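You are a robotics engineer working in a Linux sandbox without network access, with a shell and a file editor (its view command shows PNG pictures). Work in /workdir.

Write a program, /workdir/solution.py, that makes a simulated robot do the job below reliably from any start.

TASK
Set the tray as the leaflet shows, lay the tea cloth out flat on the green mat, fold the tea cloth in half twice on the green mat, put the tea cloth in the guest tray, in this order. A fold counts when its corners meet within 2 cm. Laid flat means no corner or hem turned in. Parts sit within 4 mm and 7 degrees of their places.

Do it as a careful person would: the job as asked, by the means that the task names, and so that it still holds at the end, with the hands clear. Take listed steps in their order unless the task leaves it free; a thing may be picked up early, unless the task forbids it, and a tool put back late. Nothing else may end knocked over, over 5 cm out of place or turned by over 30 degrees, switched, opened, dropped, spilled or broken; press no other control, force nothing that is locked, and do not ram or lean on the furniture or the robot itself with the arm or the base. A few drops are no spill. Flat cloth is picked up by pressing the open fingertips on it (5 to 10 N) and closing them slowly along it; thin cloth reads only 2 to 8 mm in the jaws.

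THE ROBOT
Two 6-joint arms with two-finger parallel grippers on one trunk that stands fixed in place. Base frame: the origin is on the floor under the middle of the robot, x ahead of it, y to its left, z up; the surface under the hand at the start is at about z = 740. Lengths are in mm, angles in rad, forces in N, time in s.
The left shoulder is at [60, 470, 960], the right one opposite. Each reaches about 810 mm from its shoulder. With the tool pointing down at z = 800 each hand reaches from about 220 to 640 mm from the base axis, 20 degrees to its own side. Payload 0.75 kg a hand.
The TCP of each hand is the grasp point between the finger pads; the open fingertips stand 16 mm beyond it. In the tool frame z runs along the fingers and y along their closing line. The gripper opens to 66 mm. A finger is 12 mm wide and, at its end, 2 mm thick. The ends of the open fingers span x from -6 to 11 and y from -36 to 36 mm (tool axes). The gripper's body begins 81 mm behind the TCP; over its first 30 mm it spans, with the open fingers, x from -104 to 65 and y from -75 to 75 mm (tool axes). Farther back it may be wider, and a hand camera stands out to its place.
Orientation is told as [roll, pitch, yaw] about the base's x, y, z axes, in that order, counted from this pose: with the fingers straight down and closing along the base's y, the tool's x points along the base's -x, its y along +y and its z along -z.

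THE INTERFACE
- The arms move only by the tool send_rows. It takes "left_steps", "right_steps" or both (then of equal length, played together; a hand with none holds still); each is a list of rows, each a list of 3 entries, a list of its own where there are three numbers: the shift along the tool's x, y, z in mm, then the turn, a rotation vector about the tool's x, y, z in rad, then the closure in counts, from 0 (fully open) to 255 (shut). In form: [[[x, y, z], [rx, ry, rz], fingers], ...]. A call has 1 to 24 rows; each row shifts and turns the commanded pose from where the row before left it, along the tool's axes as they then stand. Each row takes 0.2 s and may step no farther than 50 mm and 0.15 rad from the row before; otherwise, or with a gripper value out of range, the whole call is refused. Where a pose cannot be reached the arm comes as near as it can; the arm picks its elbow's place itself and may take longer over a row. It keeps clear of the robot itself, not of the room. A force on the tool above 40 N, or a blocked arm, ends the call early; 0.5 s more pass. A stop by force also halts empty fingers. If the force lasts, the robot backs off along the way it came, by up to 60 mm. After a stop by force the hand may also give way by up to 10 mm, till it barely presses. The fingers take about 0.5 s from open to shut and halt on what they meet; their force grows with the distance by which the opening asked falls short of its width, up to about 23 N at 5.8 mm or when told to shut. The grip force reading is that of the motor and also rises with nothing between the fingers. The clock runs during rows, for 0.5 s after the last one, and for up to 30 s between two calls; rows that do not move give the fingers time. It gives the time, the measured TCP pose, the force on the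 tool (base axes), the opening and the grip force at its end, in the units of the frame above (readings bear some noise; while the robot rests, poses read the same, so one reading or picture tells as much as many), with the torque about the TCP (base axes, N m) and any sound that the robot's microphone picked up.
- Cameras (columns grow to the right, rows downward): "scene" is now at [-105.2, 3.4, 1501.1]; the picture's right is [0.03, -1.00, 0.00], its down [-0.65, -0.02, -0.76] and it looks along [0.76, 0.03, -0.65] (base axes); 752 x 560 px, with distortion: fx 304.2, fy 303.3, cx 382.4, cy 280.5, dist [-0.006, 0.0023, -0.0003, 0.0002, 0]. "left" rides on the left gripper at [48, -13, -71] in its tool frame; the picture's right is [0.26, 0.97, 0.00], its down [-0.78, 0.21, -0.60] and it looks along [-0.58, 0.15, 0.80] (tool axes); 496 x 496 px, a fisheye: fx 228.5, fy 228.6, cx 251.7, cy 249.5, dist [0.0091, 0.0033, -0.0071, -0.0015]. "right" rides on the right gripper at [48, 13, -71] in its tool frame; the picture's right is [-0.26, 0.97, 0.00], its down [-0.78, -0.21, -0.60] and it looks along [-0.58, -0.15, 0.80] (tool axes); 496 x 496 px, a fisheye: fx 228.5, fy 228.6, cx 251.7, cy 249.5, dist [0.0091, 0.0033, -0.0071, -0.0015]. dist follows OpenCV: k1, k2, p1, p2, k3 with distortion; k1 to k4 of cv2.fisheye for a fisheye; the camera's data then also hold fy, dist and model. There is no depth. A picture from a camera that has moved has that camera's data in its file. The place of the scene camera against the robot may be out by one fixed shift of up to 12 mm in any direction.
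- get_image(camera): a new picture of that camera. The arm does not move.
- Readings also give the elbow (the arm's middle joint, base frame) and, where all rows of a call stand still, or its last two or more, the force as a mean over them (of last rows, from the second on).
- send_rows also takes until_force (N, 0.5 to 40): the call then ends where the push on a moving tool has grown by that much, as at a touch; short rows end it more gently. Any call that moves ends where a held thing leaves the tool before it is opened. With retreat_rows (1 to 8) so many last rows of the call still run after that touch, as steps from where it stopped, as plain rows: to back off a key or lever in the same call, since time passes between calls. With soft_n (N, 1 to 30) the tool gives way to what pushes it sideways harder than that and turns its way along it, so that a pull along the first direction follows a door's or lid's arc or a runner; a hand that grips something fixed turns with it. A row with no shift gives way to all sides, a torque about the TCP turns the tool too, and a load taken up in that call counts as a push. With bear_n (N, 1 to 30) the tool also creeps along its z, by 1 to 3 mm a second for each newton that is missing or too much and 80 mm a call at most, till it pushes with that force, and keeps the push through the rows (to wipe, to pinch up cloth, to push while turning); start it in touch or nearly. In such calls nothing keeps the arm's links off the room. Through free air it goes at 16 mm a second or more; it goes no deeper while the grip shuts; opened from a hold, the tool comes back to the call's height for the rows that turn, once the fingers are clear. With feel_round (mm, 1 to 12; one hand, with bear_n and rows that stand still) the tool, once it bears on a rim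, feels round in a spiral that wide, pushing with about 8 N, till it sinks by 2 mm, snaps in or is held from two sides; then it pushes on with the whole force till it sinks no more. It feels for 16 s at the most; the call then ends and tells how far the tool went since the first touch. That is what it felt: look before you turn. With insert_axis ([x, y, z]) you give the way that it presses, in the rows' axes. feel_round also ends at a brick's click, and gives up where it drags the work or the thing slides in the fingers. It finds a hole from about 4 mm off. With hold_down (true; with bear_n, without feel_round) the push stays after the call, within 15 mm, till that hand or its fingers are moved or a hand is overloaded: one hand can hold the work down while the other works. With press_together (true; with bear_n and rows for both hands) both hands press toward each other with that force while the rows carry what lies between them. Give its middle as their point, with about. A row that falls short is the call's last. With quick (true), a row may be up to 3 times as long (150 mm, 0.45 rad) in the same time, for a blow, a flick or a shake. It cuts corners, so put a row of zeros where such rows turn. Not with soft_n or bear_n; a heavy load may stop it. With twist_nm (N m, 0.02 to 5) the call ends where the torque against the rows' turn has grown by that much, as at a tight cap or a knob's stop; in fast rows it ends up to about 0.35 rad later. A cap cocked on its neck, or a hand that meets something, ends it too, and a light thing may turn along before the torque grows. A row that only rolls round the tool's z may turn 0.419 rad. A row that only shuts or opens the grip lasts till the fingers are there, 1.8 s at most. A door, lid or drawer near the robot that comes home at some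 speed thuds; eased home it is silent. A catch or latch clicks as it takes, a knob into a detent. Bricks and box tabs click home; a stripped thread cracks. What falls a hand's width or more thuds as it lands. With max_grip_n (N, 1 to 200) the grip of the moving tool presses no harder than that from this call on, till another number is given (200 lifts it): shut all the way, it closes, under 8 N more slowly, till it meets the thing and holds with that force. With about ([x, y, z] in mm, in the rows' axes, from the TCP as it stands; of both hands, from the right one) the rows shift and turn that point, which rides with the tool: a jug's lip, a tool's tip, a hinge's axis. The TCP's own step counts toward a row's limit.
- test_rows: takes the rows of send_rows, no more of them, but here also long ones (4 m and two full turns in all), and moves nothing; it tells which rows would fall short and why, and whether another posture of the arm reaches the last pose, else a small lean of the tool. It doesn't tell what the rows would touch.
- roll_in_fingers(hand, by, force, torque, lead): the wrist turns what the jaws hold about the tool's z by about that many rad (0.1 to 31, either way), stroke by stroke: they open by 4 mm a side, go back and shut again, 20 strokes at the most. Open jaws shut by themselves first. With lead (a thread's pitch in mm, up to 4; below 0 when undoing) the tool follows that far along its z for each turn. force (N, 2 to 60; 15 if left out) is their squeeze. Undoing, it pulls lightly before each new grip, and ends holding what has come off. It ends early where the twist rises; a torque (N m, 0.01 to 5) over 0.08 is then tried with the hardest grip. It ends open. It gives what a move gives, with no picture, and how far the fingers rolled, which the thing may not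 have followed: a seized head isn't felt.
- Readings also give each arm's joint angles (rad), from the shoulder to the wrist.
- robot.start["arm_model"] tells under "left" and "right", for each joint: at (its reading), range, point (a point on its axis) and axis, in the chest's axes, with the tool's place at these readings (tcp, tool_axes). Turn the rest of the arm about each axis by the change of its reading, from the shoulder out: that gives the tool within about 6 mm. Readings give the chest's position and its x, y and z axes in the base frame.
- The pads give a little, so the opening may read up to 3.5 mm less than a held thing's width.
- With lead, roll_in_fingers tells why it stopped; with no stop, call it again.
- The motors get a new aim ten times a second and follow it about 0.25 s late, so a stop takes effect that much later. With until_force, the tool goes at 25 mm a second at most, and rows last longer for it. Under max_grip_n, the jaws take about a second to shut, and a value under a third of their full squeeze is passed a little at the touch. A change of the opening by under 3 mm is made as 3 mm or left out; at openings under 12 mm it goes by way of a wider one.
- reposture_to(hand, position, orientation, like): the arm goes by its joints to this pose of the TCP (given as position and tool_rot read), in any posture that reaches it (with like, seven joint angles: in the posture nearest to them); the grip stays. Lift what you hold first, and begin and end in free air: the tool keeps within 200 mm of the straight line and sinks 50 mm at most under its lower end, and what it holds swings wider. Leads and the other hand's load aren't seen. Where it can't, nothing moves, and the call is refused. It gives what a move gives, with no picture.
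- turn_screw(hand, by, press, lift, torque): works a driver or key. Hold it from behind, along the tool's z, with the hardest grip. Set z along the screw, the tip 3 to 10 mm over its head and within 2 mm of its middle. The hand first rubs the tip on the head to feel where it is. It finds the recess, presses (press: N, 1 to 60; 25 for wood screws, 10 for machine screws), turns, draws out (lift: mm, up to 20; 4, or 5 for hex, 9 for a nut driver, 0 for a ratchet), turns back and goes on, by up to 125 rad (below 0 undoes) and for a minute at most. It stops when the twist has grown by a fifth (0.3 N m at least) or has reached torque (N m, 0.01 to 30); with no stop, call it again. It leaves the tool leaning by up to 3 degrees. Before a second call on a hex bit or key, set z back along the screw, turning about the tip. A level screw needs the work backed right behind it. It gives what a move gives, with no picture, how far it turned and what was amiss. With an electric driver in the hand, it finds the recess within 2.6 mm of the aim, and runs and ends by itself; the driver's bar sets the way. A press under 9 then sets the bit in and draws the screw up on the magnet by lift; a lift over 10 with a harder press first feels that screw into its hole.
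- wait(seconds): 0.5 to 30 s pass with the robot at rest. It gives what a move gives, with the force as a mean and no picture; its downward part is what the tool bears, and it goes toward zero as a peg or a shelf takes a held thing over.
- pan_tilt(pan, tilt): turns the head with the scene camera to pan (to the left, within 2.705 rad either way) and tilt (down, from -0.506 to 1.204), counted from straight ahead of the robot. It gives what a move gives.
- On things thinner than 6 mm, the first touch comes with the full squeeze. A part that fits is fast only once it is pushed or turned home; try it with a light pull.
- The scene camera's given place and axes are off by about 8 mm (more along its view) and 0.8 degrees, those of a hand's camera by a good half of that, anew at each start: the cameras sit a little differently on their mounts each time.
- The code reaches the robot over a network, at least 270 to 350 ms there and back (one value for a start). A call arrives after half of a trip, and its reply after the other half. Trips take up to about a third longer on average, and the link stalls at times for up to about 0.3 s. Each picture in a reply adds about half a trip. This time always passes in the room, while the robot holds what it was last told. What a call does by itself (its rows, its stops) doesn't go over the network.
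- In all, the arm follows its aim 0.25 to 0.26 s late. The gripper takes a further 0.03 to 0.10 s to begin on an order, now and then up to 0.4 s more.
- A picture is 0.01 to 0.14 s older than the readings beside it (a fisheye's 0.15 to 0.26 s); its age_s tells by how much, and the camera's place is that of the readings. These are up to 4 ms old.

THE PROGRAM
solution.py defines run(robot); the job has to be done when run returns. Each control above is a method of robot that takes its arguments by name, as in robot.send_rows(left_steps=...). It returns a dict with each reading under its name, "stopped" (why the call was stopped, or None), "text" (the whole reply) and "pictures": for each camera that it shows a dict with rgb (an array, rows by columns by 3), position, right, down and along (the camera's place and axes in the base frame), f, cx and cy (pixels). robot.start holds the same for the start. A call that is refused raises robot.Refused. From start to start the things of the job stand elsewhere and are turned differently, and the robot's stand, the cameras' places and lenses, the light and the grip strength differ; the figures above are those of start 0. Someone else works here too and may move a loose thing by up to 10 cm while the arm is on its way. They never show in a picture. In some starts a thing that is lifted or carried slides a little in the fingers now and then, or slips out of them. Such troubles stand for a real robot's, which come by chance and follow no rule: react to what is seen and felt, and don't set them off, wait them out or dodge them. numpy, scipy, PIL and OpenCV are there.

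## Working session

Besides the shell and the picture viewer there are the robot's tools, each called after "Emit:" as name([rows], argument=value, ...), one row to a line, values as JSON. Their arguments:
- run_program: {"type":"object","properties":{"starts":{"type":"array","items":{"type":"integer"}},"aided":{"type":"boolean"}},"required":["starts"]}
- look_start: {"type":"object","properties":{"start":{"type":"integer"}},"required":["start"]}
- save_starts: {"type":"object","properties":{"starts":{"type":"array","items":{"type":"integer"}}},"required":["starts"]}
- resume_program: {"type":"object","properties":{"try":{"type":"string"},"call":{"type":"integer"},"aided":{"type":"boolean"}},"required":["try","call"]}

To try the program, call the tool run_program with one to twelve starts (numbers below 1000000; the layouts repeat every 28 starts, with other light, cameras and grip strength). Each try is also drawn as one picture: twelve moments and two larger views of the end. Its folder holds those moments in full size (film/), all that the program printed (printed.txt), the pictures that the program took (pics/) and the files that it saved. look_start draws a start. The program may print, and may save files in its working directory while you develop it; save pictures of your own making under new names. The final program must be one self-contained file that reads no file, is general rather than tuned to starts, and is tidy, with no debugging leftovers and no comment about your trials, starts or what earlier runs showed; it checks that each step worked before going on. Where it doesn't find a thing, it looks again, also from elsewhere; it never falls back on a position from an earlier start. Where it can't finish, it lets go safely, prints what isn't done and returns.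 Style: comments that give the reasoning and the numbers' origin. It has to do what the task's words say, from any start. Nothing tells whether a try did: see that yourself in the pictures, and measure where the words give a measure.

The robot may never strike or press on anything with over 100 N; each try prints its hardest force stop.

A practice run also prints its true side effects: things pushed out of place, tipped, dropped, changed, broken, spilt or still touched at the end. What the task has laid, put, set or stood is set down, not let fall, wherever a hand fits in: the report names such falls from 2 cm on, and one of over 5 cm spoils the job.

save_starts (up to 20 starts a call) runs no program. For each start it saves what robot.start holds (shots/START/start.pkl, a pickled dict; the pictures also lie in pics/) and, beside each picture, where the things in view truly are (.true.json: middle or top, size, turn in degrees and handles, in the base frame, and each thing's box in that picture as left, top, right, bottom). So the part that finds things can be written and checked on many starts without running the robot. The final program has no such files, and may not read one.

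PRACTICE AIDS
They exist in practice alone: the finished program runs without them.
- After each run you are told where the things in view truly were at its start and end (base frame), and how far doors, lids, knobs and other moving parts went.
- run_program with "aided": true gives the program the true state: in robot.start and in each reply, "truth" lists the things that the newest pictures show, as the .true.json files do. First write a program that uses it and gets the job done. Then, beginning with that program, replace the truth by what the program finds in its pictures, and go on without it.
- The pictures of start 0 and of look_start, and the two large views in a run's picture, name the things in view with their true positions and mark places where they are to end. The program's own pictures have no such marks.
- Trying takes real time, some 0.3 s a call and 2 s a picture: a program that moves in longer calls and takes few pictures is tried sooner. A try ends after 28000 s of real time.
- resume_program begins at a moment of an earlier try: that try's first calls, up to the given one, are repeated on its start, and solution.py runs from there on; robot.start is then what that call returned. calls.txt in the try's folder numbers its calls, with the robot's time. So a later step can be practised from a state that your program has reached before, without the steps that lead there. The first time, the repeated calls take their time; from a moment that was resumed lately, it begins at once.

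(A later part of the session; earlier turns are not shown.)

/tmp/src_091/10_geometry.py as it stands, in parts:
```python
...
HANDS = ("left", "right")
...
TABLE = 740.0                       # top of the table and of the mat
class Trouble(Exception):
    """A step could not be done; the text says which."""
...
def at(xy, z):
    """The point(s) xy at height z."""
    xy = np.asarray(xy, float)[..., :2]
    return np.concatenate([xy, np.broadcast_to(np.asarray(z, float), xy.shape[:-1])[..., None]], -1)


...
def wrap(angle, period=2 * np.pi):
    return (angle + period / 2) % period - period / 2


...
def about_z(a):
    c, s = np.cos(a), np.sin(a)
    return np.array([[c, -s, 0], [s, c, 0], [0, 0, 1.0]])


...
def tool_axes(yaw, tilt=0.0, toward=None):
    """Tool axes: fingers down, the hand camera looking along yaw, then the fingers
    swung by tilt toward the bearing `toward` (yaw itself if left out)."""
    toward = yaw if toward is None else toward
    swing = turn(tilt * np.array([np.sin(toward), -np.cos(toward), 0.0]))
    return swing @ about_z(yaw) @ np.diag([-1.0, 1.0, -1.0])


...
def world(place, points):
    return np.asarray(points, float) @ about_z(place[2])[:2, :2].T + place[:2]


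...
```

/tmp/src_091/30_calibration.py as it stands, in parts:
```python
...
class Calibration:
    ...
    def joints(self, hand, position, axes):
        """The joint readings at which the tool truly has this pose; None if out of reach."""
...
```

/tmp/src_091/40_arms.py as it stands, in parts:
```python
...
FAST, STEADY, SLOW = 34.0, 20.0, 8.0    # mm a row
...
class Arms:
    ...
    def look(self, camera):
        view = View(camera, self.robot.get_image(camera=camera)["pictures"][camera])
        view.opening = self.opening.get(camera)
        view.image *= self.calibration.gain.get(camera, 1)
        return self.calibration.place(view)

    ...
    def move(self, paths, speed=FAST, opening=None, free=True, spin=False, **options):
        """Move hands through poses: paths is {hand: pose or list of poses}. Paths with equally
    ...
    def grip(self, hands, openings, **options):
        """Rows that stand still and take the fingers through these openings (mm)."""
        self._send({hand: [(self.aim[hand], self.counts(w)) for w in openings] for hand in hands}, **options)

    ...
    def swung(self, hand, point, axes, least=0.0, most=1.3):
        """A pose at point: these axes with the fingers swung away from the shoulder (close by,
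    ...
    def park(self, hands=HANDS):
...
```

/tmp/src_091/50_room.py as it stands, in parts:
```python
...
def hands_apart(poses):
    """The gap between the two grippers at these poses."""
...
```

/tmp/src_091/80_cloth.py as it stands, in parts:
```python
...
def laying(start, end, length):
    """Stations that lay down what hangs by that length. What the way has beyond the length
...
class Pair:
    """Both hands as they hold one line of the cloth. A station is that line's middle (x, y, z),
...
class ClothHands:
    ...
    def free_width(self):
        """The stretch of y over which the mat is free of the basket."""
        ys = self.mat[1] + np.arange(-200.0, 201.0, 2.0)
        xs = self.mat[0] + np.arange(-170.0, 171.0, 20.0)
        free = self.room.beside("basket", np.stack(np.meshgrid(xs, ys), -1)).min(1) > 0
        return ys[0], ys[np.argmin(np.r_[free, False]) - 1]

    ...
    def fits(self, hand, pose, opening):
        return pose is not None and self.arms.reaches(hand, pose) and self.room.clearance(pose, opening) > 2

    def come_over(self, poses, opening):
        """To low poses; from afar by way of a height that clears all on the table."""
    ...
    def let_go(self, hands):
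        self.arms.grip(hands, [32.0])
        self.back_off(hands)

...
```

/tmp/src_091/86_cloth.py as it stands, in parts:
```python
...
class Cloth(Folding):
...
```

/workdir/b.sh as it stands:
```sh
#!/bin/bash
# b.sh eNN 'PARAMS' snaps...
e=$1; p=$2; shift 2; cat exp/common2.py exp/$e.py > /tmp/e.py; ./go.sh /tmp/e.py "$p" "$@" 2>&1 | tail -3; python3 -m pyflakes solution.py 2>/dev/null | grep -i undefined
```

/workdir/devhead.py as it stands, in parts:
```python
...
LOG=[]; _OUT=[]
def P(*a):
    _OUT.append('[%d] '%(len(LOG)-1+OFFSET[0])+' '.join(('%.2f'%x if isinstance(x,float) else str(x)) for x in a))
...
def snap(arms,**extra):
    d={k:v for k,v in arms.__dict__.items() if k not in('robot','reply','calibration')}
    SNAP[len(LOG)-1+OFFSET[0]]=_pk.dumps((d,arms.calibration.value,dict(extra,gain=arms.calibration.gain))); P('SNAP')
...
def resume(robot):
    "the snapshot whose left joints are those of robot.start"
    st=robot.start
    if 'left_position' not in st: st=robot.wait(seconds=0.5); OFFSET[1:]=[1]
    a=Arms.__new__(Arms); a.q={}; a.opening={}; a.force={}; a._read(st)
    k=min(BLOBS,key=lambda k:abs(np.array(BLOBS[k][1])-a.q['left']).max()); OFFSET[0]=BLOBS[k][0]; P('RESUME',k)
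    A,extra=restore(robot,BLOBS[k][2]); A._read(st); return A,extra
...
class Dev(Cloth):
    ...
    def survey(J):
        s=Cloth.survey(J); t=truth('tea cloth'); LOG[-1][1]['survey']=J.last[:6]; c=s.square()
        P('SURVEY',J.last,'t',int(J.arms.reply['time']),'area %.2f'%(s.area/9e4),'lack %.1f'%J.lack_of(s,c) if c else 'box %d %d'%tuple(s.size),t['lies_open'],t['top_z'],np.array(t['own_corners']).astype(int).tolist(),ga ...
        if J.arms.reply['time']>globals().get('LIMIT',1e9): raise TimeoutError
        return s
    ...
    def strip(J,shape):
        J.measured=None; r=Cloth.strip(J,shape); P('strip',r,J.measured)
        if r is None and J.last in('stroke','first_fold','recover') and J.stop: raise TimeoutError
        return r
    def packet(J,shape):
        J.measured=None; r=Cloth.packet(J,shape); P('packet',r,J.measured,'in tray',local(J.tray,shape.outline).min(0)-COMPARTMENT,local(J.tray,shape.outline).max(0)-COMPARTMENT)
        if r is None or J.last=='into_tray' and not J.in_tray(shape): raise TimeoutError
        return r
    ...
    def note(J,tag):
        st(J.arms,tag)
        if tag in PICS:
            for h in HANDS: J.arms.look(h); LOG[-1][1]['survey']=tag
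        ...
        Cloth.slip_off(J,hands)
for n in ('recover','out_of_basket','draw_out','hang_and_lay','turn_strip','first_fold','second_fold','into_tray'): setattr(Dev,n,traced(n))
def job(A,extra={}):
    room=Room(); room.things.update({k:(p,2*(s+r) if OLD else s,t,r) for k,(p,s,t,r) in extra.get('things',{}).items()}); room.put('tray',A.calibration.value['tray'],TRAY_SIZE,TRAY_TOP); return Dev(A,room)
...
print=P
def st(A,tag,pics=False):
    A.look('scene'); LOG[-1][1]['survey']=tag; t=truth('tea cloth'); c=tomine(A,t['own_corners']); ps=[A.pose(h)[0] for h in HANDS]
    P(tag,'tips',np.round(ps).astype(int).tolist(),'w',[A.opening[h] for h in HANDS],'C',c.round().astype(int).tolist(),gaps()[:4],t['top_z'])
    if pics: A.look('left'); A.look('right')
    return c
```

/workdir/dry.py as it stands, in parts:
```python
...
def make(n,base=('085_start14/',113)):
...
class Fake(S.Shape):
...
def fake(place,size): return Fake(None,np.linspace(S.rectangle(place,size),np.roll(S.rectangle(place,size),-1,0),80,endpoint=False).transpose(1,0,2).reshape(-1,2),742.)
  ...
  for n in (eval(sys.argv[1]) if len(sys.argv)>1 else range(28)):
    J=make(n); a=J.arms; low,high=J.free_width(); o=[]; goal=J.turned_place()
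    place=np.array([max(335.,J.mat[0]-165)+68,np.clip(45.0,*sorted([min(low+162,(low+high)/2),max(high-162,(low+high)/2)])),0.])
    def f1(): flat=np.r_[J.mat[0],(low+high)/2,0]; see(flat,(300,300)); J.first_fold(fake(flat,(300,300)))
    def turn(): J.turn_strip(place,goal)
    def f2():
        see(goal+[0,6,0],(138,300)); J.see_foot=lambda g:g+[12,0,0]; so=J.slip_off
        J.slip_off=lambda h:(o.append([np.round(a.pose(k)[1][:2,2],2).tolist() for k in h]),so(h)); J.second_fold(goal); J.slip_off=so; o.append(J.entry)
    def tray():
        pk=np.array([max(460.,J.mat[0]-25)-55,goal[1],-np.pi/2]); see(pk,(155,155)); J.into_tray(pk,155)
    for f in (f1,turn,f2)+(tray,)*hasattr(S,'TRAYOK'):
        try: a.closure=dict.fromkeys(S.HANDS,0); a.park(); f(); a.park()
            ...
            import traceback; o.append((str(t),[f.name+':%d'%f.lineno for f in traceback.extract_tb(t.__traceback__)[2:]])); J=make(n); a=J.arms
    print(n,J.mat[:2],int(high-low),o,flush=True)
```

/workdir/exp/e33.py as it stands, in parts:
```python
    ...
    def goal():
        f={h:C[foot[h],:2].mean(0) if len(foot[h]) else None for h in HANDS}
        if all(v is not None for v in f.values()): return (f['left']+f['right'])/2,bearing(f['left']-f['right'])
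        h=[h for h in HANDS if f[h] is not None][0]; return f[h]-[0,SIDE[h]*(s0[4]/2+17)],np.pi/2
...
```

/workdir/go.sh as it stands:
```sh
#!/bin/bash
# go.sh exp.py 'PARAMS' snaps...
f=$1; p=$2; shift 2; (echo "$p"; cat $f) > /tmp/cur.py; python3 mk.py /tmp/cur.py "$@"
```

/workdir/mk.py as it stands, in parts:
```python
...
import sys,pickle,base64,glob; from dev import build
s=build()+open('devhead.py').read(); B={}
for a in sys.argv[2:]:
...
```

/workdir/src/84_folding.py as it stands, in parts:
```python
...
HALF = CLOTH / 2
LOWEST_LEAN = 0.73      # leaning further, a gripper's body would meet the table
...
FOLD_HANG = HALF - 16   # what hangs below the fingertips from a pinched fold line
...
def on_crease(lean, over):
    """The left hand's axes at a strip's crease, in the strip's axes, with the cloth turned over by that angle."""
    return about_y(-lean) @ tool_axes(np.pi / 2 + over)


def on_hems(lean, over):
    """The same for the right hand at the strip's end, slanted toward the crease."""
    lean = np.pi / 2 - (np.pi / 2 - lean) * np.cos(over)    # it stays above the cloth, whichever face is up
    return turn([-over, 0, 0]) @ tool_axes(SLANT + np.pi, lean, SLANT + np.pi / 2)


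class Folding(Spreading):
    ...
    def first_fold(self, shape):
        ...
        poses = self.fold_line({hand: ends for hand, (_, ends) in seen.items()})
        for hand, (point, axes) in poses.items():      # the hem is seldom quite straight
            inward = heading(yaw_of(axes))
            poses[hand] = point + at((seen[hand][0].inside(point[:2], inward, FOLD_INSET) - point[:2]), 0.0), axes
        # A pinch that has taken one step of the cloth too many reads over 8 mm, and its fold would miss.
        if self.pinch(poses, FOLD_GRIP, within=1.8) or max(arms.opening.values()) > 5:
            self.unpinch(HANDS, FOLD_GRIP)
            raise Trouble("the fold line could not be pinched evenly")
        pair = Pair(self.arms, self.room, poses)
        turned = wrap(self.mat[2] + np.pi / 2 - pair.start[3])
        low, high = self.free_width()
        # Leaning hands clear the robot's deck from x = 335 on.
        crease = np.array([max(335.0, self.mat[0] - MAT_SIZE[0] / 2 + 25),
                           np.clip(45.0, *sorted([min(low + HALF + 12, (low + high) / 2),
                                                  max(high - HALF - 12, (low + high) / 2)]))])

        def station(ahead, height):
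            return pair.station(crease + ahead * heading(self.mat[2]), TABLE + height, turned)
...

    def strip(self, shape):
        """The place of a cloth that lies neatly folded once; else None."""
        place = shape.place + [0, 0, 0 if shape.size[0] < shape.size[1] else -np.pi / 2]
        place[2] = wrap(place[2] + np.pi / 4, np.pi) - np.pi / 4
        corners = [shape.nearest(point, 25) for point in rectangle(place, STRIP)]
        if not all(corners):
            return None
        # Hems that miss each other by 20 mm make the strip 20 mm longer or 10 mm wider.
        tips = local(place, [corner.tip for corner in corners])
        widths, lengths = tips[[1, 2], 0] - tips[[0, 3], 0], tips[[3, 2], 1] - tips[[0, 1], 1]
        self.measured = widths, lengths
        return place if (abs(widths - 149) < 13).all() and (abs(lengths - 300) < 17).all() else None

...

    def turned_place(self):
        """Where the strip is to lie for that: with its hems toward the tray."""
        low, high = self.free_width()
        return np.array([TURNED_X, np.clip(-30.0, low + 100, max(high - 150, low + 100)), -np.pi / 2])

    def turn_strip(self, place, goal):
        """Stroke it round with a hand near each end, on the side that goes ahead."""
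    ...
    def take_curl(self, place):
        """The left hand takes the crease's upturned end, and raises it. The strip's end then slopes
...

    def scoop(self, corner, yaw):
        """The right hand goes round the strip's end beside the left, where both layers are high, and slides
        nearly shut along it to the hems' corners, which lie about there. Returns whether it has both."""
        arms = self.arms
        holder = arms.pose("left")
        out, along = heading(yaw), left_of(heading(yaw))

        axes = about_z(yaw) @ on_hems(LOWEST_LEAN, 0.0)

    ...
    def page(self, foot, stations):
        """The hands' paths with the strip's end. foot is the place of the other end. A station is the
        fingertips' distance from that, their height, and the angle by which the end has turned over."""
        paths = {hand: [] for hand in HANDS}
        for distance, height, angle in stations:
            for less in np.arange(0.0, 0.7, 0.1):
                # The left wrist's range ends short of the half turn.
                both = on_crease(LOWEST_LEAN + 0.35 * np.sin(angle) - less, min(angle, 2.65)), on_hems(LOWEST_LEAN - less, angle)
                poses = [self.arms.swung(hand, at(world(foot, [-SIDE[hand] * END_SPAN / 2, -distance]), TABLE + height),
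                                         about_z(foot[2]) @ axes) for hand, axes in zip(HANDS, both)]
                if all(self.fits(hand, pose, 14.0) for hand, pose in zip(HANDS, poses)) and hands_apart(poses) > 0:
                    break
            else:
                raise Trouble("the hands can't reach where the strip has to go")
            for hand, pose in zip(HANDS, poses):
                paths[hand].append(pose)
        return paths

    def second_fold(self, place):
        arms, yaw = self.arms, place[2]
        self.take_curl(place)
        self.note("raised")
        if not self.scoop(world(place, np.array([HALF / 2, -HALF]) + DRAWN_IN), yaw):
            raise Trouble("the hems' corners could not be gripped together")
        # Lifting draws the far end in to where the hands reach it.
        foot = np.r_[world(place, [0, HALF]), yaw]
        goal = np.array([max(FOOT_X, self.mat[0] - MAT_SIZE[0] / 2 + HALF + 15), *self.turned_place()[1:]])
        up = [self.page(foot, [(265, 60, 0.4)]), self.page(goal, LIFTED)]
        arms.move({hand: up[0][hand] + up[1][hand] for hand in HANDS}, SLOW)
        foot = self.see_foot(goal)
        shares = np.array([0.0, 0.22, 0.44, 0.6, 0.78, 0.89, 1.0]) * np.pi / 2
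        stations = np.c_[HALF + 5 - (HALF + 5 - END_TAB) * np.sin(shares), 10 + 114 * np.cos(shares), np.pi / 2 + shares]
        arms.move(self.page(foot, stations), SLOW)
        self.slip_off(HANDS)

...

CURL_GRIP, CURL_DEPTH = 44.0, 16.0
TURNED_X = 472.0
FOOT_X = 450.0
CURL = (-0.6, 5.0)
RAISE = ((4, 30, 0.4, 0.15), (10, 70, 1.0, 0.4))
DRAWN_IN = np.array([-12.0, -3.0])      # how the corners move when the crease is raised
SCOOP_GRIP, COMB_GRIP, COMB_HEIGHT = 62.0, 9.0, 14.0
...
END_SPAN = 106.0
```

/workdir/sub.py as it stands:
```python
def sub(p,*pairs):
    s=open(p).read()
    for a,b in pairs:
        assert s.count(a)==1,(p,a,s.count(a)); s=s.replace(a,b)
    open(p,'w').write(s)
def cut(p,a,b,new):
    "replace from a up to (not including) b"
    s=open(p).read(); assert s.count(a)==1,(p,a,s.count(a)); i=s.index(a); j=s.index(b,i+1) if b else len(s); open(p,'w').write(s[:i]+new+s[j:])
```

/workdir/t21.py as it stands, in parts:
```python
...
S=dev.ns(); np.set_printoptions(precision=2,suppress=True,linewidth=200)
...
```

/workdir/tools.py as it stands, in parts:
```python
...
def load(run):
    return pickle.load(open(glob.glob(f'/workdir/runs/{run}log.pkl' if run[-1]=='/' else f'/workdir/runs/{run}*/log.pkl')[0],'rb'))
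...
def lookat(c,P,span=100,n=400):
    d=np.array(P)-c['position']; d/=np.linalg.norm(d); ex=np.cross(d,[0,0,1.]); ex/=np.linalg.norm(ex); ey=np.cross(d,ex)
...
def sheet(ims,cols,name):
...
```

View /workdir/v/a.png

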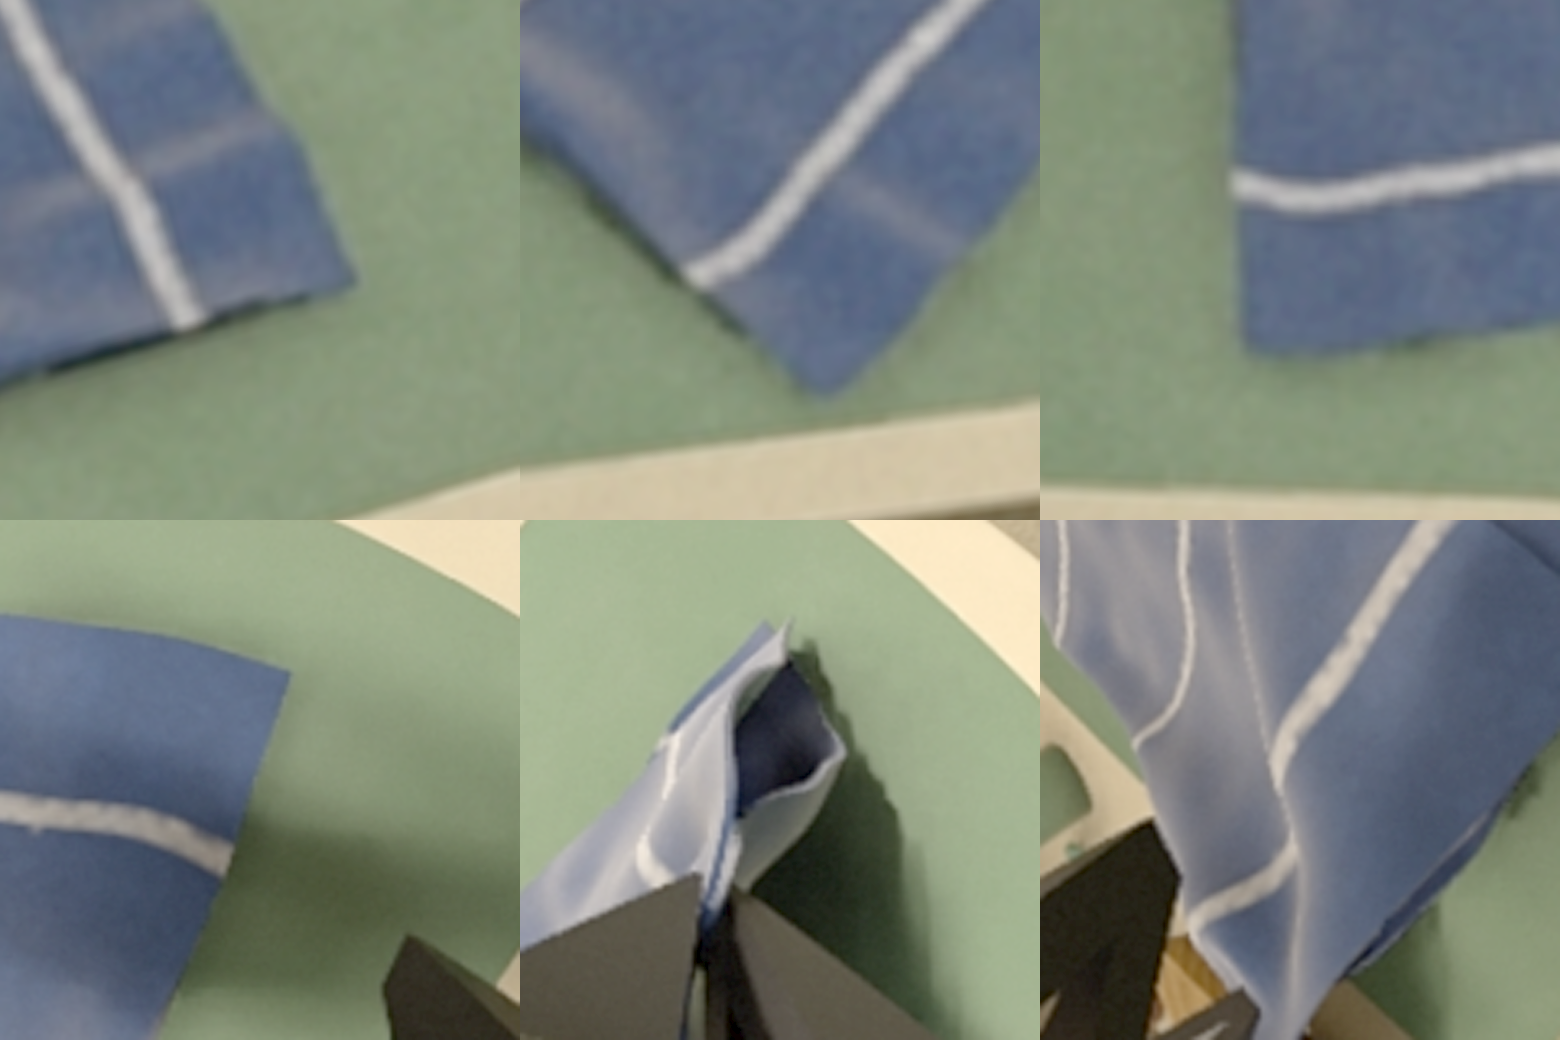

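```bash
cd /workdir && cp -r src /tmp/src_095
python3 - <<'E'
from sub import *
f='src/84_folding.py'
cut(f,'''        pair = Pair(self.arms, self.room, poses)
        turned''','    def strip(self','''        start = Pair(arms, self.room, poses).start
        start[3] -= 1.5 * np.pi
        place = self.strip_place()

        def station(ahead, height):
            return np.r_[world(place, [TAB - HALF / 2 + ahead, 0]), TABLE + height, place[2]]

        def go(stations, leans, speed):
            paths = {hand: [] for hand in HANDS}
            for (x, y, z, yaw), lean in zip(stations, leans):
                ends = world(np.r_[x, y, yaw], [[0, -start[4] / 2], [0, start[4] / 2]])
                paths["left"].append(self.leaning("left", at(ends[0], z), lambda lean: about_z(yaw) @ on_crease(lean, 0.0), lean))
                paths["right"].append(self.leaning("right", at(ends[1], z), lambda lean: tool_axes(yaw - np.pi / 2), 0.0))
            arms.move(paths, speed)

        # Straight up first, so that both halves are drawn in alike.
        hanging = station(FOLD_HANG + BRUSH, 175)
        go(np.linspace(np.r_[start[:2], TABLE + 165, place[2] + wrap(start[3] - place[2])], hanging, 5), np.linspace(0, HANG_LEAN, 5), 14)
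        arms.grip(HANDS, [0] * 3)
        self.note("hang")
        # The lower half lags behind by the bend under the fingers; a low drag draws it level.
        down = np.r_[laying(station(FOLD_HANG + BRUSH, 0), station(30, 18), FOLD_HANG - 6), [station(22, 10), station(0, 9)]]
        go(down, np.interp(down[:, 2] - TABLE, (18, 60, 150), (LOWEST_LEAN, 1.0, HANG_LEAN)), 10)
        self.note("laid")
        self.let_go(["right"])
        arms.park(["right"])
        return place

    def strip_place(self):
        """Where the strip is laid: pointing at the robot, with its hems toward the tray."""
        low, high = self.free_width()
        return np.array([TURNED_X, max(min(-100.0, high - 160), low + 85), -np.pi / 2])

    def leaning(self, hand, point, axes_at, lean):
        """The pose at point with as much of that lean as there is room for."""
        for lean in np.arange(lean, -0.01, -0.08):
            pose = self.arms.swung(hand, point, axes_at(lean))
            if self.fits(hand, pose, 14.0):
                return pose
        raise Trouble("the %s hand can't reach where the cloth has to go" % hand)

''')
cut(f,'    def turned_place(self)','    def scoop(self','')
cut(f,'            for less in np.arange(0.0, 0.7','    def second_fold','''            left, right = at(world(foot, [[-END_SPAN / 2, -distance], [END_SPAN / 2, -distance]]), TABLE + height)
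            # The left wrist's range ends short of the half turn.
            paths["left"].append(self.leaning("left", left, lambda lean: about_z(foot[2]) @ on_crease(lean, min(angle, 2.65)),
                                              LOWEST_LEAN + 0.35 * np.sin(angle)))
            paths["right"].append(self.leaning("right", right, lambda lean: about_z(foot[2]) @ on_hems(lean, angle), LOWEST_LEAN))
        return paths

''')
sub(f,('''        self.take_curl(place)
''','''        point = arms.pose("left")[0]
        arms.move({"left": [self.leaning("left", point + about_z(yaw) @ way, lambda lean: about_z(yaw) @ on_crease(lean, over), lean)
                            for way, lean, over in RAISE]}, SLOW)
'''),
('*self.turned_place()[1:]','*place[1:]'),
('RAISE = ((4, 30, 0.4, 0.15), (10, 70, 1.0, 0.4))','RAISE = (((4, 5, 25), 0.85, 0.15), ((14, 18, 62), 1.0, 0.4))'),
('CURL_GRIP, CURL_DEPTH = 44.0, 16.0\nTURNED_X = 472.0','TURNED_X = 475.0\nTAB = 16.0\nBRUSH = 50.0\nHANG_LEAN = 1.3'),
('CURL = (-0.6, 5.0)\n',''),
('DRAWN_IN = np.array([-12.0, -3.0])','DRAWN_IN = np.array([-10.0, 3.0])'),
)
sub('devhead.py',("'turn_strip',",""))
sub('dry.py',("goal=J.turned_place()","goal=J.strip_place()"),("    def turn(): J.turn_strip(place,goal)\n",""),
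("J.first_fold(fake(flat,(300,300)))","lg=J.let_go; J.let_go=lambda h:(o.append([np.round(a.pose(k)[1][:2,2],2).tolist() for k in S.HANDS]),lg(h)); J.first_fold(fake(flat,(300,300))); f2()"),("(f1,turn,f2)","(f1,)"),("int(high-low),o","int(high-low),goal[1],o"))
E
time python3 dry.py
```

```text
0 [465.  30.] 388 -85.0 [[[0.01, -0.67], [0.49, 0.39]], [[-0.0, -0.66], [-0.56, 0.35]], np.float64(70.0)]
1 [465. -70.] 400 -100.0 [[[0.01, -0.67], [0.43, 0.34]], [[-0.01, -0.66], [-0.57, 0.33]], np.float64(70.0)]
2 [415.  80.] 310 -35.0 [("the right hand can't reach where the cloth has to go", ['first_fold:2171', 'go:2161', 'leaning:2188'])]
3 [465. -70.] 396 -100.0 [[[0.01, -0.67], [0.43, 0.34]], [[-0.01, -0.66], [-0.57, 0.33]], np.float64(70.0)]
4 [465. -70.] 400 -100.0 [[[0.01, -0.67], [0.43, 0.34]], [[-0.01, -0.66], [-0.57, 0.33]], np.float64(70.0)]
5 [465. -70.] 374 -100.0 [[[0.01, -0.67], [0.43, 0.34]], [[-0.01, -0.66], [-0.57, 0.33]], np.float64(70.0)]
6 [465.  30.] 338 -85.0 [[[0.01, -0.67], [0.49, 0.4]], [[-0.0, -0.66], [-0.56, 0.35]], np.float64(70.0)]
7 [515. -70.] 400 -100.0 [[[0.01, -0.67], [0.43, 0.34]], [[0.01, -0.68], [-0.44, 0.43]], np.float64(70.0)]
8 [465. -70.] 326 -104.0 [[[0.0, -0.54], [0.45, 0.35]], [[0.1, -0.3], [-0.57, 0.33]], np.float64(70.0)]
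9 [465.  30.] 394 -85.0 [[[0.01, -0.67], [0.49, 0.39]], [[-0.0, -0.66], [-0.56, 0.35]], np.float64(70.0)]
10 [465.  30.] 346 -85.0 [[[0.01, -0.67], [0.49, 0.4]], [[-0.0, -0.66], [-0.56, 0.35]], np.float64(70.0)]
11 [465. -70.] 386 -100.0 [[[0.01, -0.67], [0.43, 0.34]], [[-0.01, -0.66], [-0.57, 0.33]], np.float64(70.0)]
12 [465. -70.] 368 -100.0 [[[0.01, -0.67], [0.43, 0.34]], [[-0.01, -0.66], [-0.57, 0.33]], np.float64(70.0)]
13 [465. -70.] 400 -100.0 [[[0.01, -0.67], [0.43, 0.34]], [[-0.01, -0.66], [-0.57, 0.33]], np.float64(70.0)]
14 [465. -70.] 400 -100.0 [[[0.01, -0.67], [0.43, 0.34]], [[-0.01, -0.66], [-0.57, 0.33]], np.float64(70.0)]
15 [ 415. -120.] 400 -100.0 [[[0.01, -0.67], [0.43, 0.34]], [[-0.01, -0.66], [-0.57, 0.33]], np.float64(70.0)]
16 [465.  30.] 352 -85.0 [[[0.01, -0.67], [0.49, 0.4]], [[-0.0, -0.66], [-0.56, 0.35]], np.float64(70.0)]
17 [465. -20.] 388 -100.0 [[[0.01, -0.67], [0.43, 0.34]], [[-0.01, -0.66], [-0.57, 0.33]], np.float64(70.0)]
18 [465.  30.] 400 -85.0 [[[0.01, -0.67], [0.49, 0.39]], [[-0.0, -0.66], [-0.56, 0.35]], np.float64(70.0)]
19 [465. -70.] 352 -100.0 [[[0.0, -0.61], [0.43, 0.34]], [[0.05, -0.31], [-0.57, 0.33]], np.float64(70.0)]
20 [465. -70.] 400 -100.0 [[[0.01, -0.67], [0.43, 0.34]], [[-0.01, -0.66], [-0.57, 0.33]], np.float64(70.0)]
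21 [465. -70.] 400 -100.0 [[[0.01, -0.67], [0.43, 0.34]], [[-0.01, -0.66], [-0.57, 0.33]], np.float64(70.0)]
22 [465.  30.] 400 -85.0 [[[0.01, -0.67], [0.49, 0.39]], [[-0.0, -0.66], [-0.56, 0.35]], np.float64(70.0)]
23 [ 415. -170.] 346 -184.0 [("the left hand can't reach where the cloth has to go", ['first_fold:2166', 'go:2160', 'leaning:2188'])]
24 [465. -70.] 338 -100.0 [[[0.01, -0.55], [0.43, 0.34]], [[0.05, -0.31], [-0.57, 0.33]], np.float64(70.0)]
25 [ 415. -120.] 374 -106.0 [[[0.0, -0.54], [0.42, 0.32]], [[0.06, -0.33], [-0.57, 0.33]], np.float64(70.0)]
26 [465. -70.] 400 -100.0 [[[0.01, -0.67], [0.43, 0.34]], [[-0.01, -0.66], [-0.57, 0.33]], np.float64(70.0)]
27 [465. -70.] 388 -100.0 [[[0.01, -0.67], [0.43, 0.34]], [[-0.01, -0.66], [-0.57, 0.33]], np.float64(70.0)]
real	0m19.711s
user	0m18.543s
sys	0m0.716s
```

```bash
cd /workdir && cat > exp/e69.py <<'E'

@harness
def run(robot):
    A,extra=resume(robot); J=job(A,extra); s=J.survey(); place=J.first_fold(s); snap(A,things=J.room.things); st(A,'strip'); P(place)
    J.second_fold(place); s=J.survey(); P(J.entry,Cloth.packet(J,s),J.measured)
E
./b.sh e69 'OLD=True' 085_start14:87
```

```text
(no output)
```

Emit:
resume_program(try="085_start14", call=87, aided=true)

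```text
start 14: the program ran to its end; ended at 313 s after 44 calls; force stops 0; side effects: gt cloth is still touched; picture: runs/096_start14/film.png
truly, at the start (base frame, mm): drip bowl middle [545.0, 394.0, 755.0], turned 175.0 degrees; tea mug middle [604.0, 204.0, 777.0], turned -75.0 degrees; tea infuser middle [726.0, 281.0, 764.0], turned 142.0 degrees; mug lid middle [609.0, 306.0, 754.0], turned -152.0 degrees; tea cloth middle [392.0, 307.0, 760.0], its own corners [[312.0, 383.0, 750.0], [327.0, 214.0, 749.0], [462.0, 222.0, 745.0], [467.0, 399.0, 745.0]], 32% lying open; green mat top [465.0, -70.0, 740.0], turned -90.0 degrees; tray top [413.0, -400.0, 746.0], turned -90.0 degrees; bamboo basket middle [394.0, 307.0, 755.0], turned -87.0 degrees
truly, at the end (base frame, mm): tea mug middle [604.0, 204.0, 777.0], turned -75.0 degrees; tea infuser middle [726.0, 281.0, 764.0], turned 142.0 degrees; mug lid middle [609.0, 306.0, 754.0], turned -152.0 degrees; tea cloth middle [468.0, -88.0, 752.0], its own corners [[331.0, -166.0, 760.0], [608.0, -153.0, 745.0], [617.0, -149.0, 741.0], [319.0, -147.0, 741.0]], 45% lying open; green mat top [465.0, -70.0, 740.0], turned -90.0 degrees; tray top [413.0, -400.0, 746.0], turned -90.0 degrees; guest tray middle [460.0, -400.0, 748.0], turned 180.0 degrees; bamboo basket middle [394.0, 307.0, 755.0], turned -87.0 degrees; guest tray leaflet middle [794.0, -75.0, 873.0], turned -93.0 degrees
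```

```bash
cd /workdir; d=$(ls -d runs/096*); cat $d/out.txt | cut -c1-260; cat > all.sh <<'E'
#!/bin/bash
# all.sh RUNDIR skip : all pictures of a run from the skip-th on
python3 ${3:-t26.py} $1:$(python3 -c "
from tools import *
L=load('$1/')
print(','.join([str(i) for i,(n,k,r) in enumerate(L) if n=='get_image'][$2:]))")
E
chmod +x all.sh; ./all.sh 096_start14 3
```

```text
[87] RESUME 085_start14:87
[89] SURVEY in t 205 area 0.96 lack 0.8 1.00 749.00 [[301, 99, 741], [310, -199, 741], [601, -196, 744], [601, 100, 743]] [298, 296, 300, 291, 421, 417]
[89] SNAP
[89] > first_fold
[93] aim off [-0.3, -2.3]
[95] press ('l', 'x -1.8 y 0.5 z 0.7 roll 0.0 tilt 0 F 5 up -2') ('r', 'x 0.4 y -0.5 z 1.6 roll -0.1 tilt 0 F 7 up -2')
[98] pinched [2.4, 2.2]
[103] hang tips [[347, -227, 925], [608, -225, 917]] w [2.3, 2.3] C [[312, -239, 804], [610, -227, 782], [619, -221, 783], [323, -221, 794]] [298, 296, 21, 11] 931.00
[106] laid tips [[345, -39, 747], [606, -41, 752]] w [2.2, 2.3] C [[327, -168, 741], [625, -151, 744], [633, -146, 741], [333, -172, 741]] [298, 301, 7, 9] 771.00
[112] SNAP
[113] strip tips [[344, -39, 751], [287, -640, 984]] w [2.2, 32.3] C [[326, -168, 741], [623, -153, 745], [631, -149, 741], [332, -172, 741]] [297, 300, 7, 9] 766.00
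[113] [ 475.  -100.    -1.6]
[113] > second_fold
[115] raised tips [[361, -54, 810], [286, -640, 984]] w [2.2, 32.3] C [[322, -156, 741], [620, -153, 745], [629, -149, 741], [328, -160, 741]] [298, 301, 7, 10] 822.00
[122] under tips [[362, -51, 811], [376, -80, 768]] w [2.2, 62.3] C [[324, -130, 741], [617, -154, 745], [625, -151, 741], [326, -137, 741]] [294, 299, 7, 9] 821.00
[126] narrow tips [[360, -52, 813], [358, -91, 756]] w [2.2, 8.6] C [[345, -151, 771], [613, -154, 745], [622, -151, 741], [321, -143, 741]] [268, 301, 25, 9] 823.00
[129] shut tips [[359, -54, 815], [347, -138, 751]] w [2.2, 2.0] C [[330, -166, 760], [607, -153, 745], [616, -149, 741], [318, -147, 741]] [277, 298, 22, 10] 825.00
[131] Traceback (most recent call last):
  File "solution.py", line 2421, in go
    try: f(Rec(robot))
         ~^^^^^^^^^^^^
  File "solution.py", line 2546, in run
    J.second_fold(place); s=J.survey(); P(J.entry,Cloth.packet(J,s),J.measured)
    ~~~~~~~~~~~~~^^^^^^^
  File "solution.py", line 2444, in f
    self.last=name; return getattr(Cloth,name)(self,*a,**k)
                           ~~~~~~~~~~~~~~~~~~~^^^^^^^^^^^^^
  File "solution.py", line 2270, in second_fold
    raise Trouble("the hems' corners could not be gripped together")
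<run_path>.Trouble: the hems' corners could not be gripped together

[131] real 177.20
```

View /workdir/v/a.png

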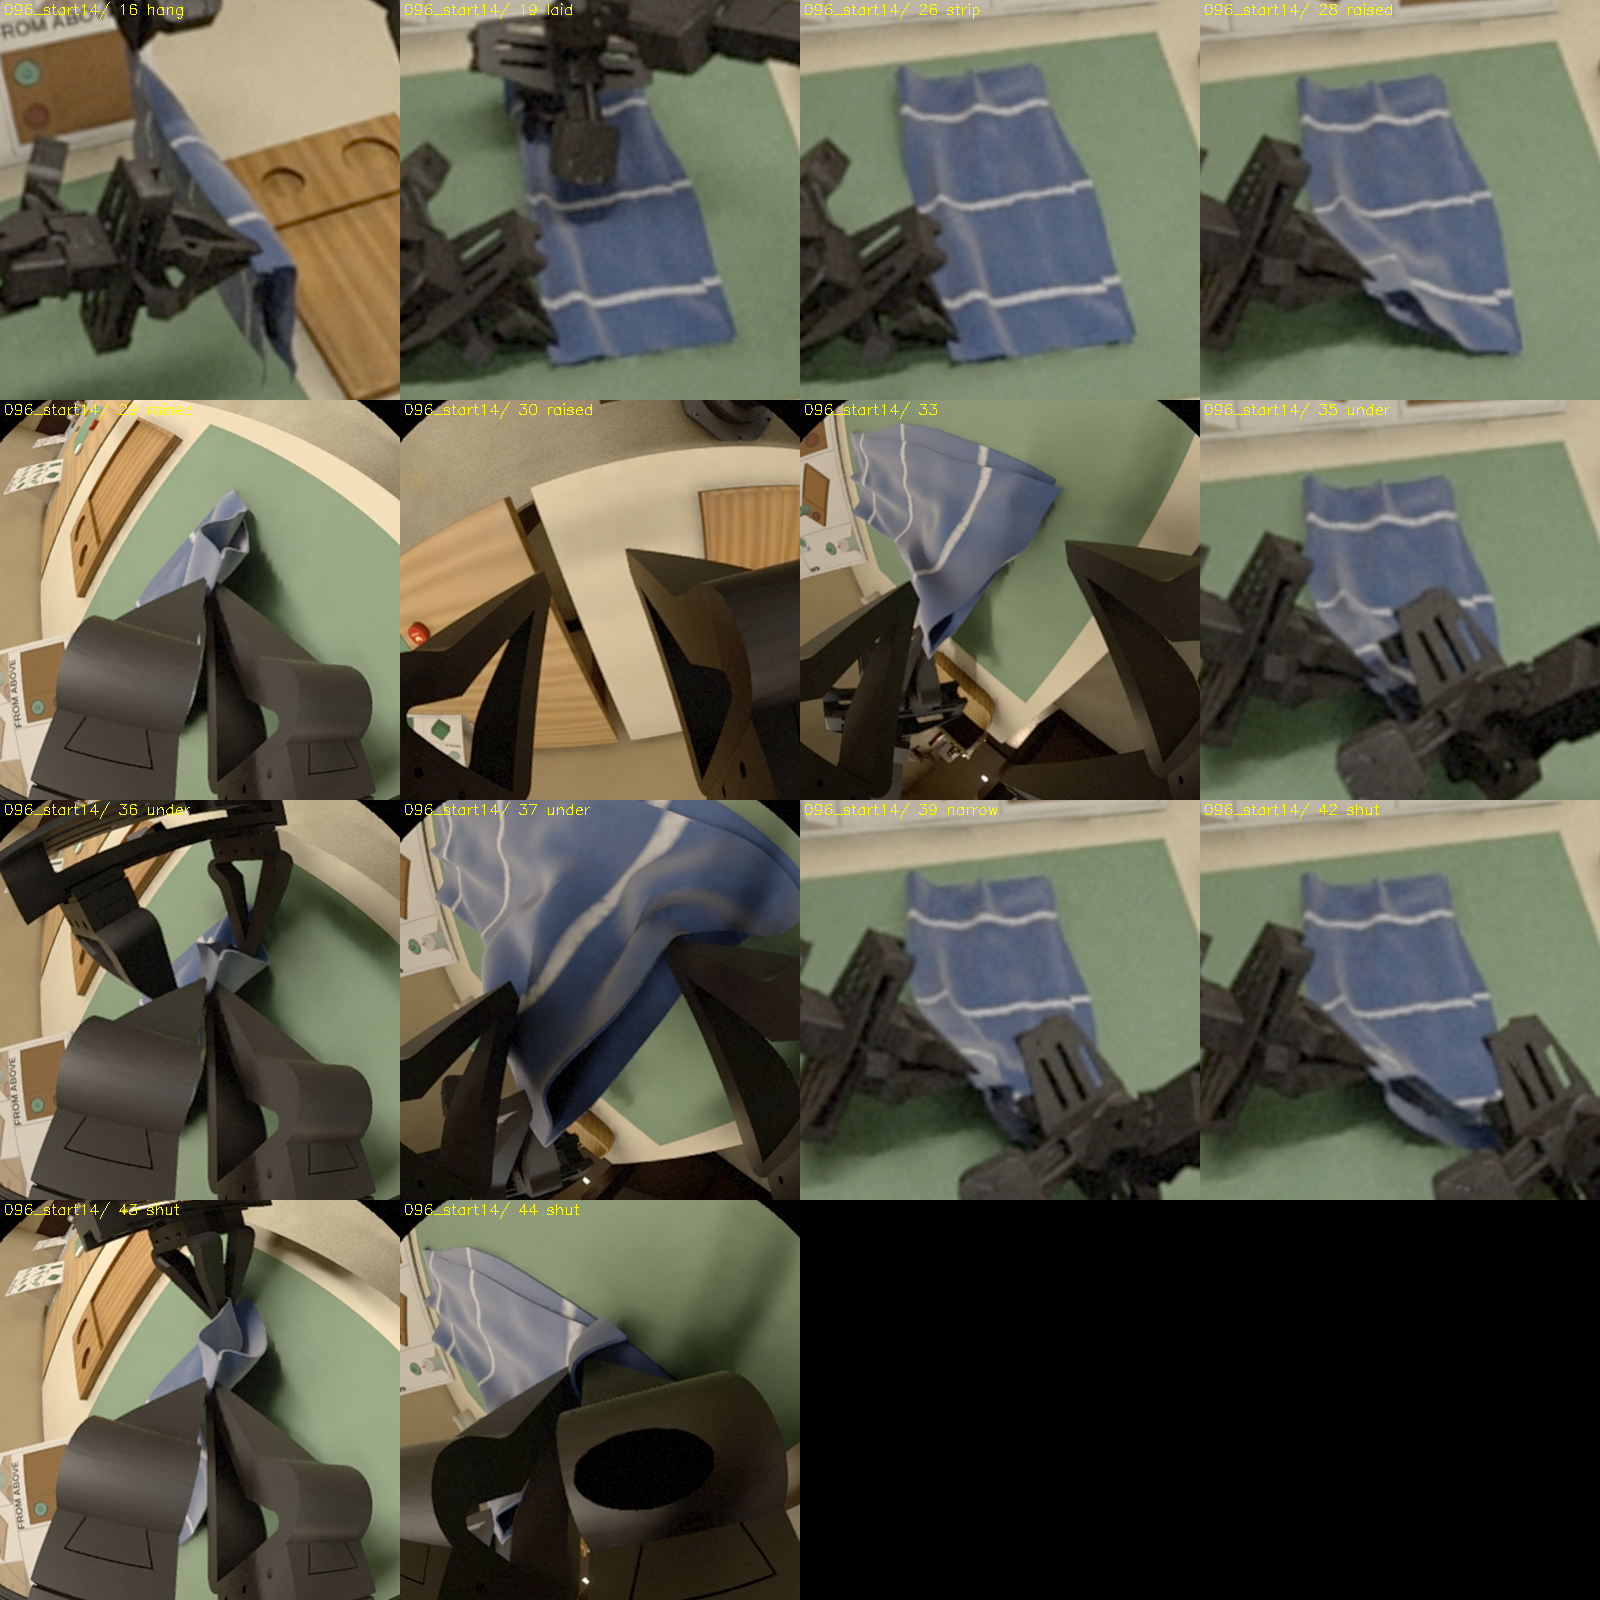

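```bash
cd /workdir && python3 - <<'E'
from tools import *
L=load('096_start14/')
ims=[]
for i,(a,b,s) in ((29,(110,200,130)),(36,(130,200,150)),(43,(120,200,130)),(33,(90,130,220)),(37,(90,130,280))):
    c=L[i][2]['pictures'][L[i][1]['camera']]; im=cv2.resize(c['rgb'][a:a+s,b:b+s],(520,520),interpolation=cv2.INTER_CUBIC); ims.append((255*(im/255.)**.55).astype(np.uint8))
c=L[28][2]['pictures']['scene']; im=lookat(c,np.array([350,-100,770.]),150,520); ims.append((255*(im/255.)**.55).astype(np.uint8))
sheet(ims,3,'a')
E
```

```text
(no output)
```

View /workdir/v/a.png

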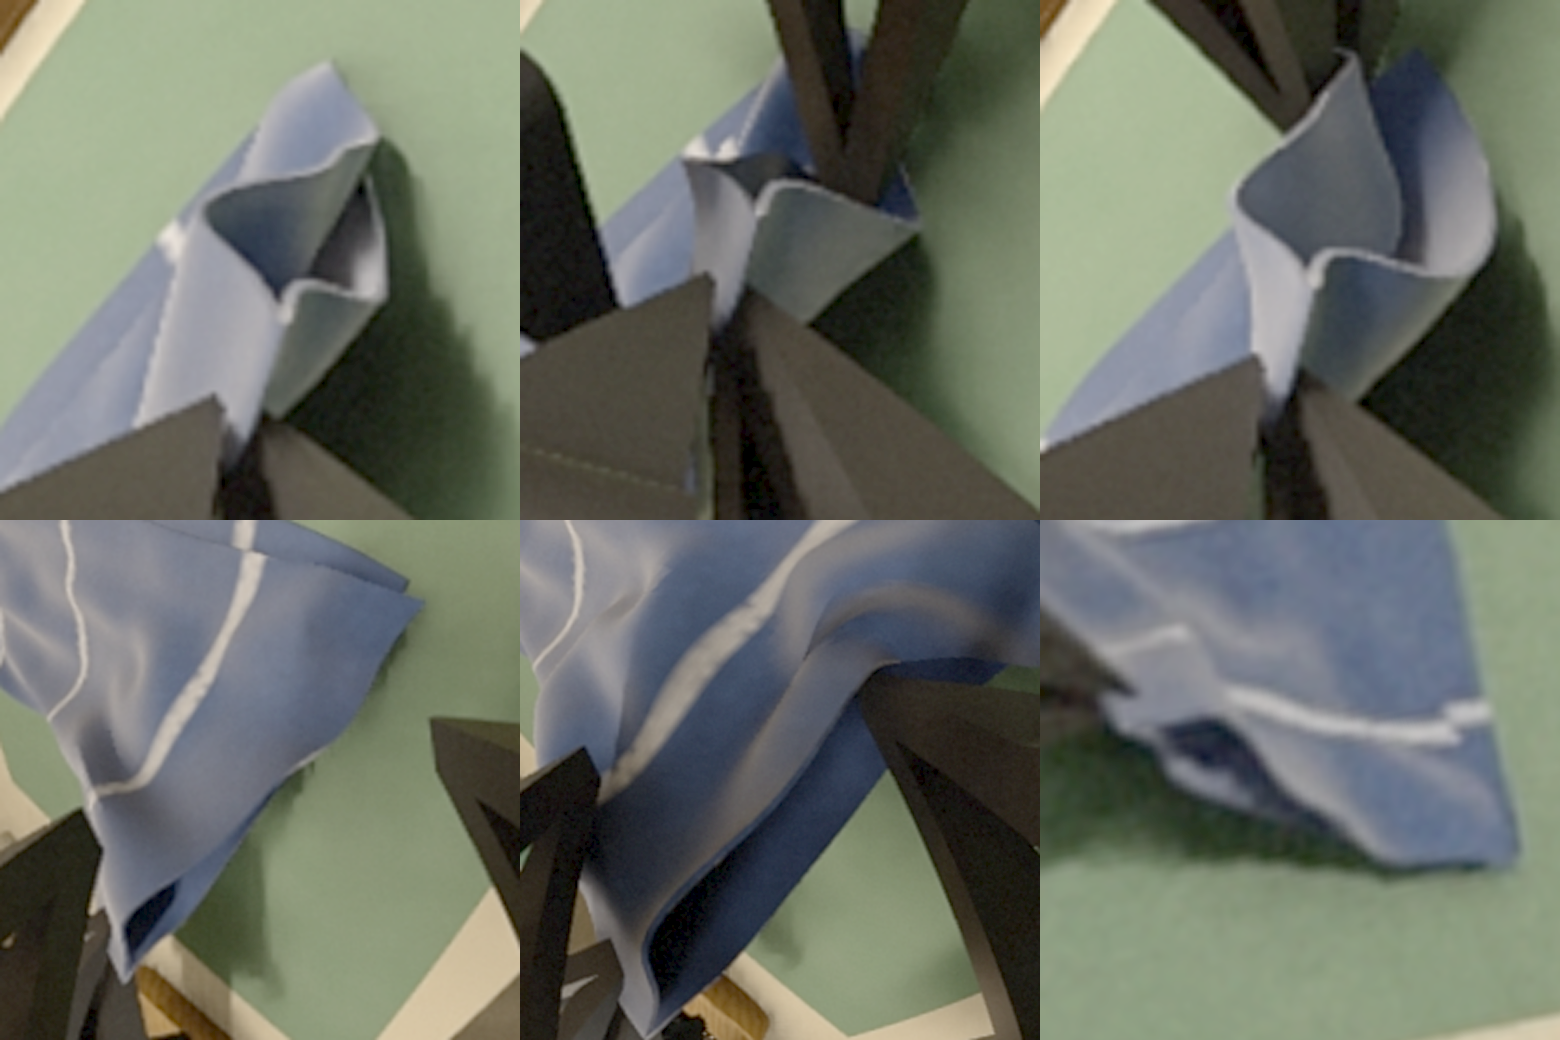

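```bash
cd /workdir && cat > exp/e70.py <<'E'

@harness
def run(robot):
    A,extra=resume(robot); J=job(A,extra); J.note=lambda t:None; s=J.survey(); place=J.first_fold(s); snap(A,things=J.room.things); st(A,'strip'); yaw=place[2]
    p0=A.pose('left')[0]; ax=tool_axes(0.25,0.62)
    J.come_over({'right':(np.array([305.,p0[1]-125,800.]),ax)},66.)
    for way,lean,over in WAYS:
        K=J.leaning('left',p0+np.array(way,float),lambda l:about_z(yaw)@on_crease(l,over),lean)
        A.move({'left':K},SLOW); A.grip(HANDS[:1],[0,0]); st(A,'z%d'%way[2]); A.look('right'); LOG[-1][1]['survey']='z%d'%way[2]; A.look('left'); LOG[-1][1]['survey']='z%d'%way[2]
        P(hands_apart([A.pose(h) for h in HANDS]))
E
python3 - <<'E'
from dry import *
J=make(14); a=J.arms; yaw=-np.pi/2; p0=np.array([345,-39,749.]); ax=S.tool_axes(0.25,0.62); Sp=(np.array([305.,p0[1]-125,800.]),ax); print(J.fits('right',Sp,66.),a.joints('right',Sp))
for way,lean,over in (((20,-35,85),1.0,.2),((28,-55,110),1.0,.2),((35,-70,135),1.0,.2),((50,-70,160),1.1,.3),((90,-50,160),1.1,.9)):
    K=J.leaning('left',p0+np.array(way,float),lambda l:S.about_z(yaw)@S.on_crease(l,over),lean); print(K[1][:,2],S.hands_apart([K,Sp]),[ (round(S.hands_apart([K,(K[0]+[3,-20,-d],S.tool_axes(y,.62))])),J.fits('right',(K[0]+[3,-20,-d],S.tool_axes(y,.62)),66.)) for y in (0,.25,.5) for d in (50,75,110)])
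E
```

```text
True [ 1.14  0.29  2.28 -1.3   0.49  2.09]
[ 0.   -0.84 -0.54] 69.58764967480177 [(-8, np.True_), (-5, np.True_), (-13, np.True_), (-4, np.True_), (0, np.True_), (-11, np.True_), (6, np.True_), (3, np.True_), (-10, np.True_)]
[ 0.   -0.84 -0.54] 66.12795765833248 [(-8, np.True_), (-5, np.True_), (-13, np.True_), (-4, np.True_), (0, np.True_), (-11, np.True_), (6, np.True_), (3, False), (-10, False)]
[ 0.   -0.84 -0.54] 54.975174720800894 [(-8, np.True_), (-5, np.True_), (-13, np.True_), (-4, np.True_), (0, np.True_), (-11, np.True_), (6, np.True_), (3, False), (-10, False)]
[ 0.   -0.89 -0.45] 66.40281797197365 [(-6, np.True_), (-4, np.True_), (-11, np.True_), (0, np.True_), (5, np.True_), (-9, np.True_), (15, np.True_), (7, np.True_), (-8, False)]
[ 0.   -0.89 -0.45] 98.44546587127219 [(-9, np.True_), (-9, np.True_), (-13, np.True_), (0, np.True_), (1, np.True_), (-2, np.True_), (15, np.True_), (12, np.True_), (6, False)]
```

```bash
cd /workdir && ./b.sh e70 'OLD=True;WAYS=(((20,-35,85),1.0,.2),((28,-55,110),1.0,.2),((35,-70,135),1.0,.2),((50,-70,160),1.1,.3),((90,-40,150),1.1,.9),((20,-20,75),.75,0))' 085_start14:87
```

```text
(no output)
```

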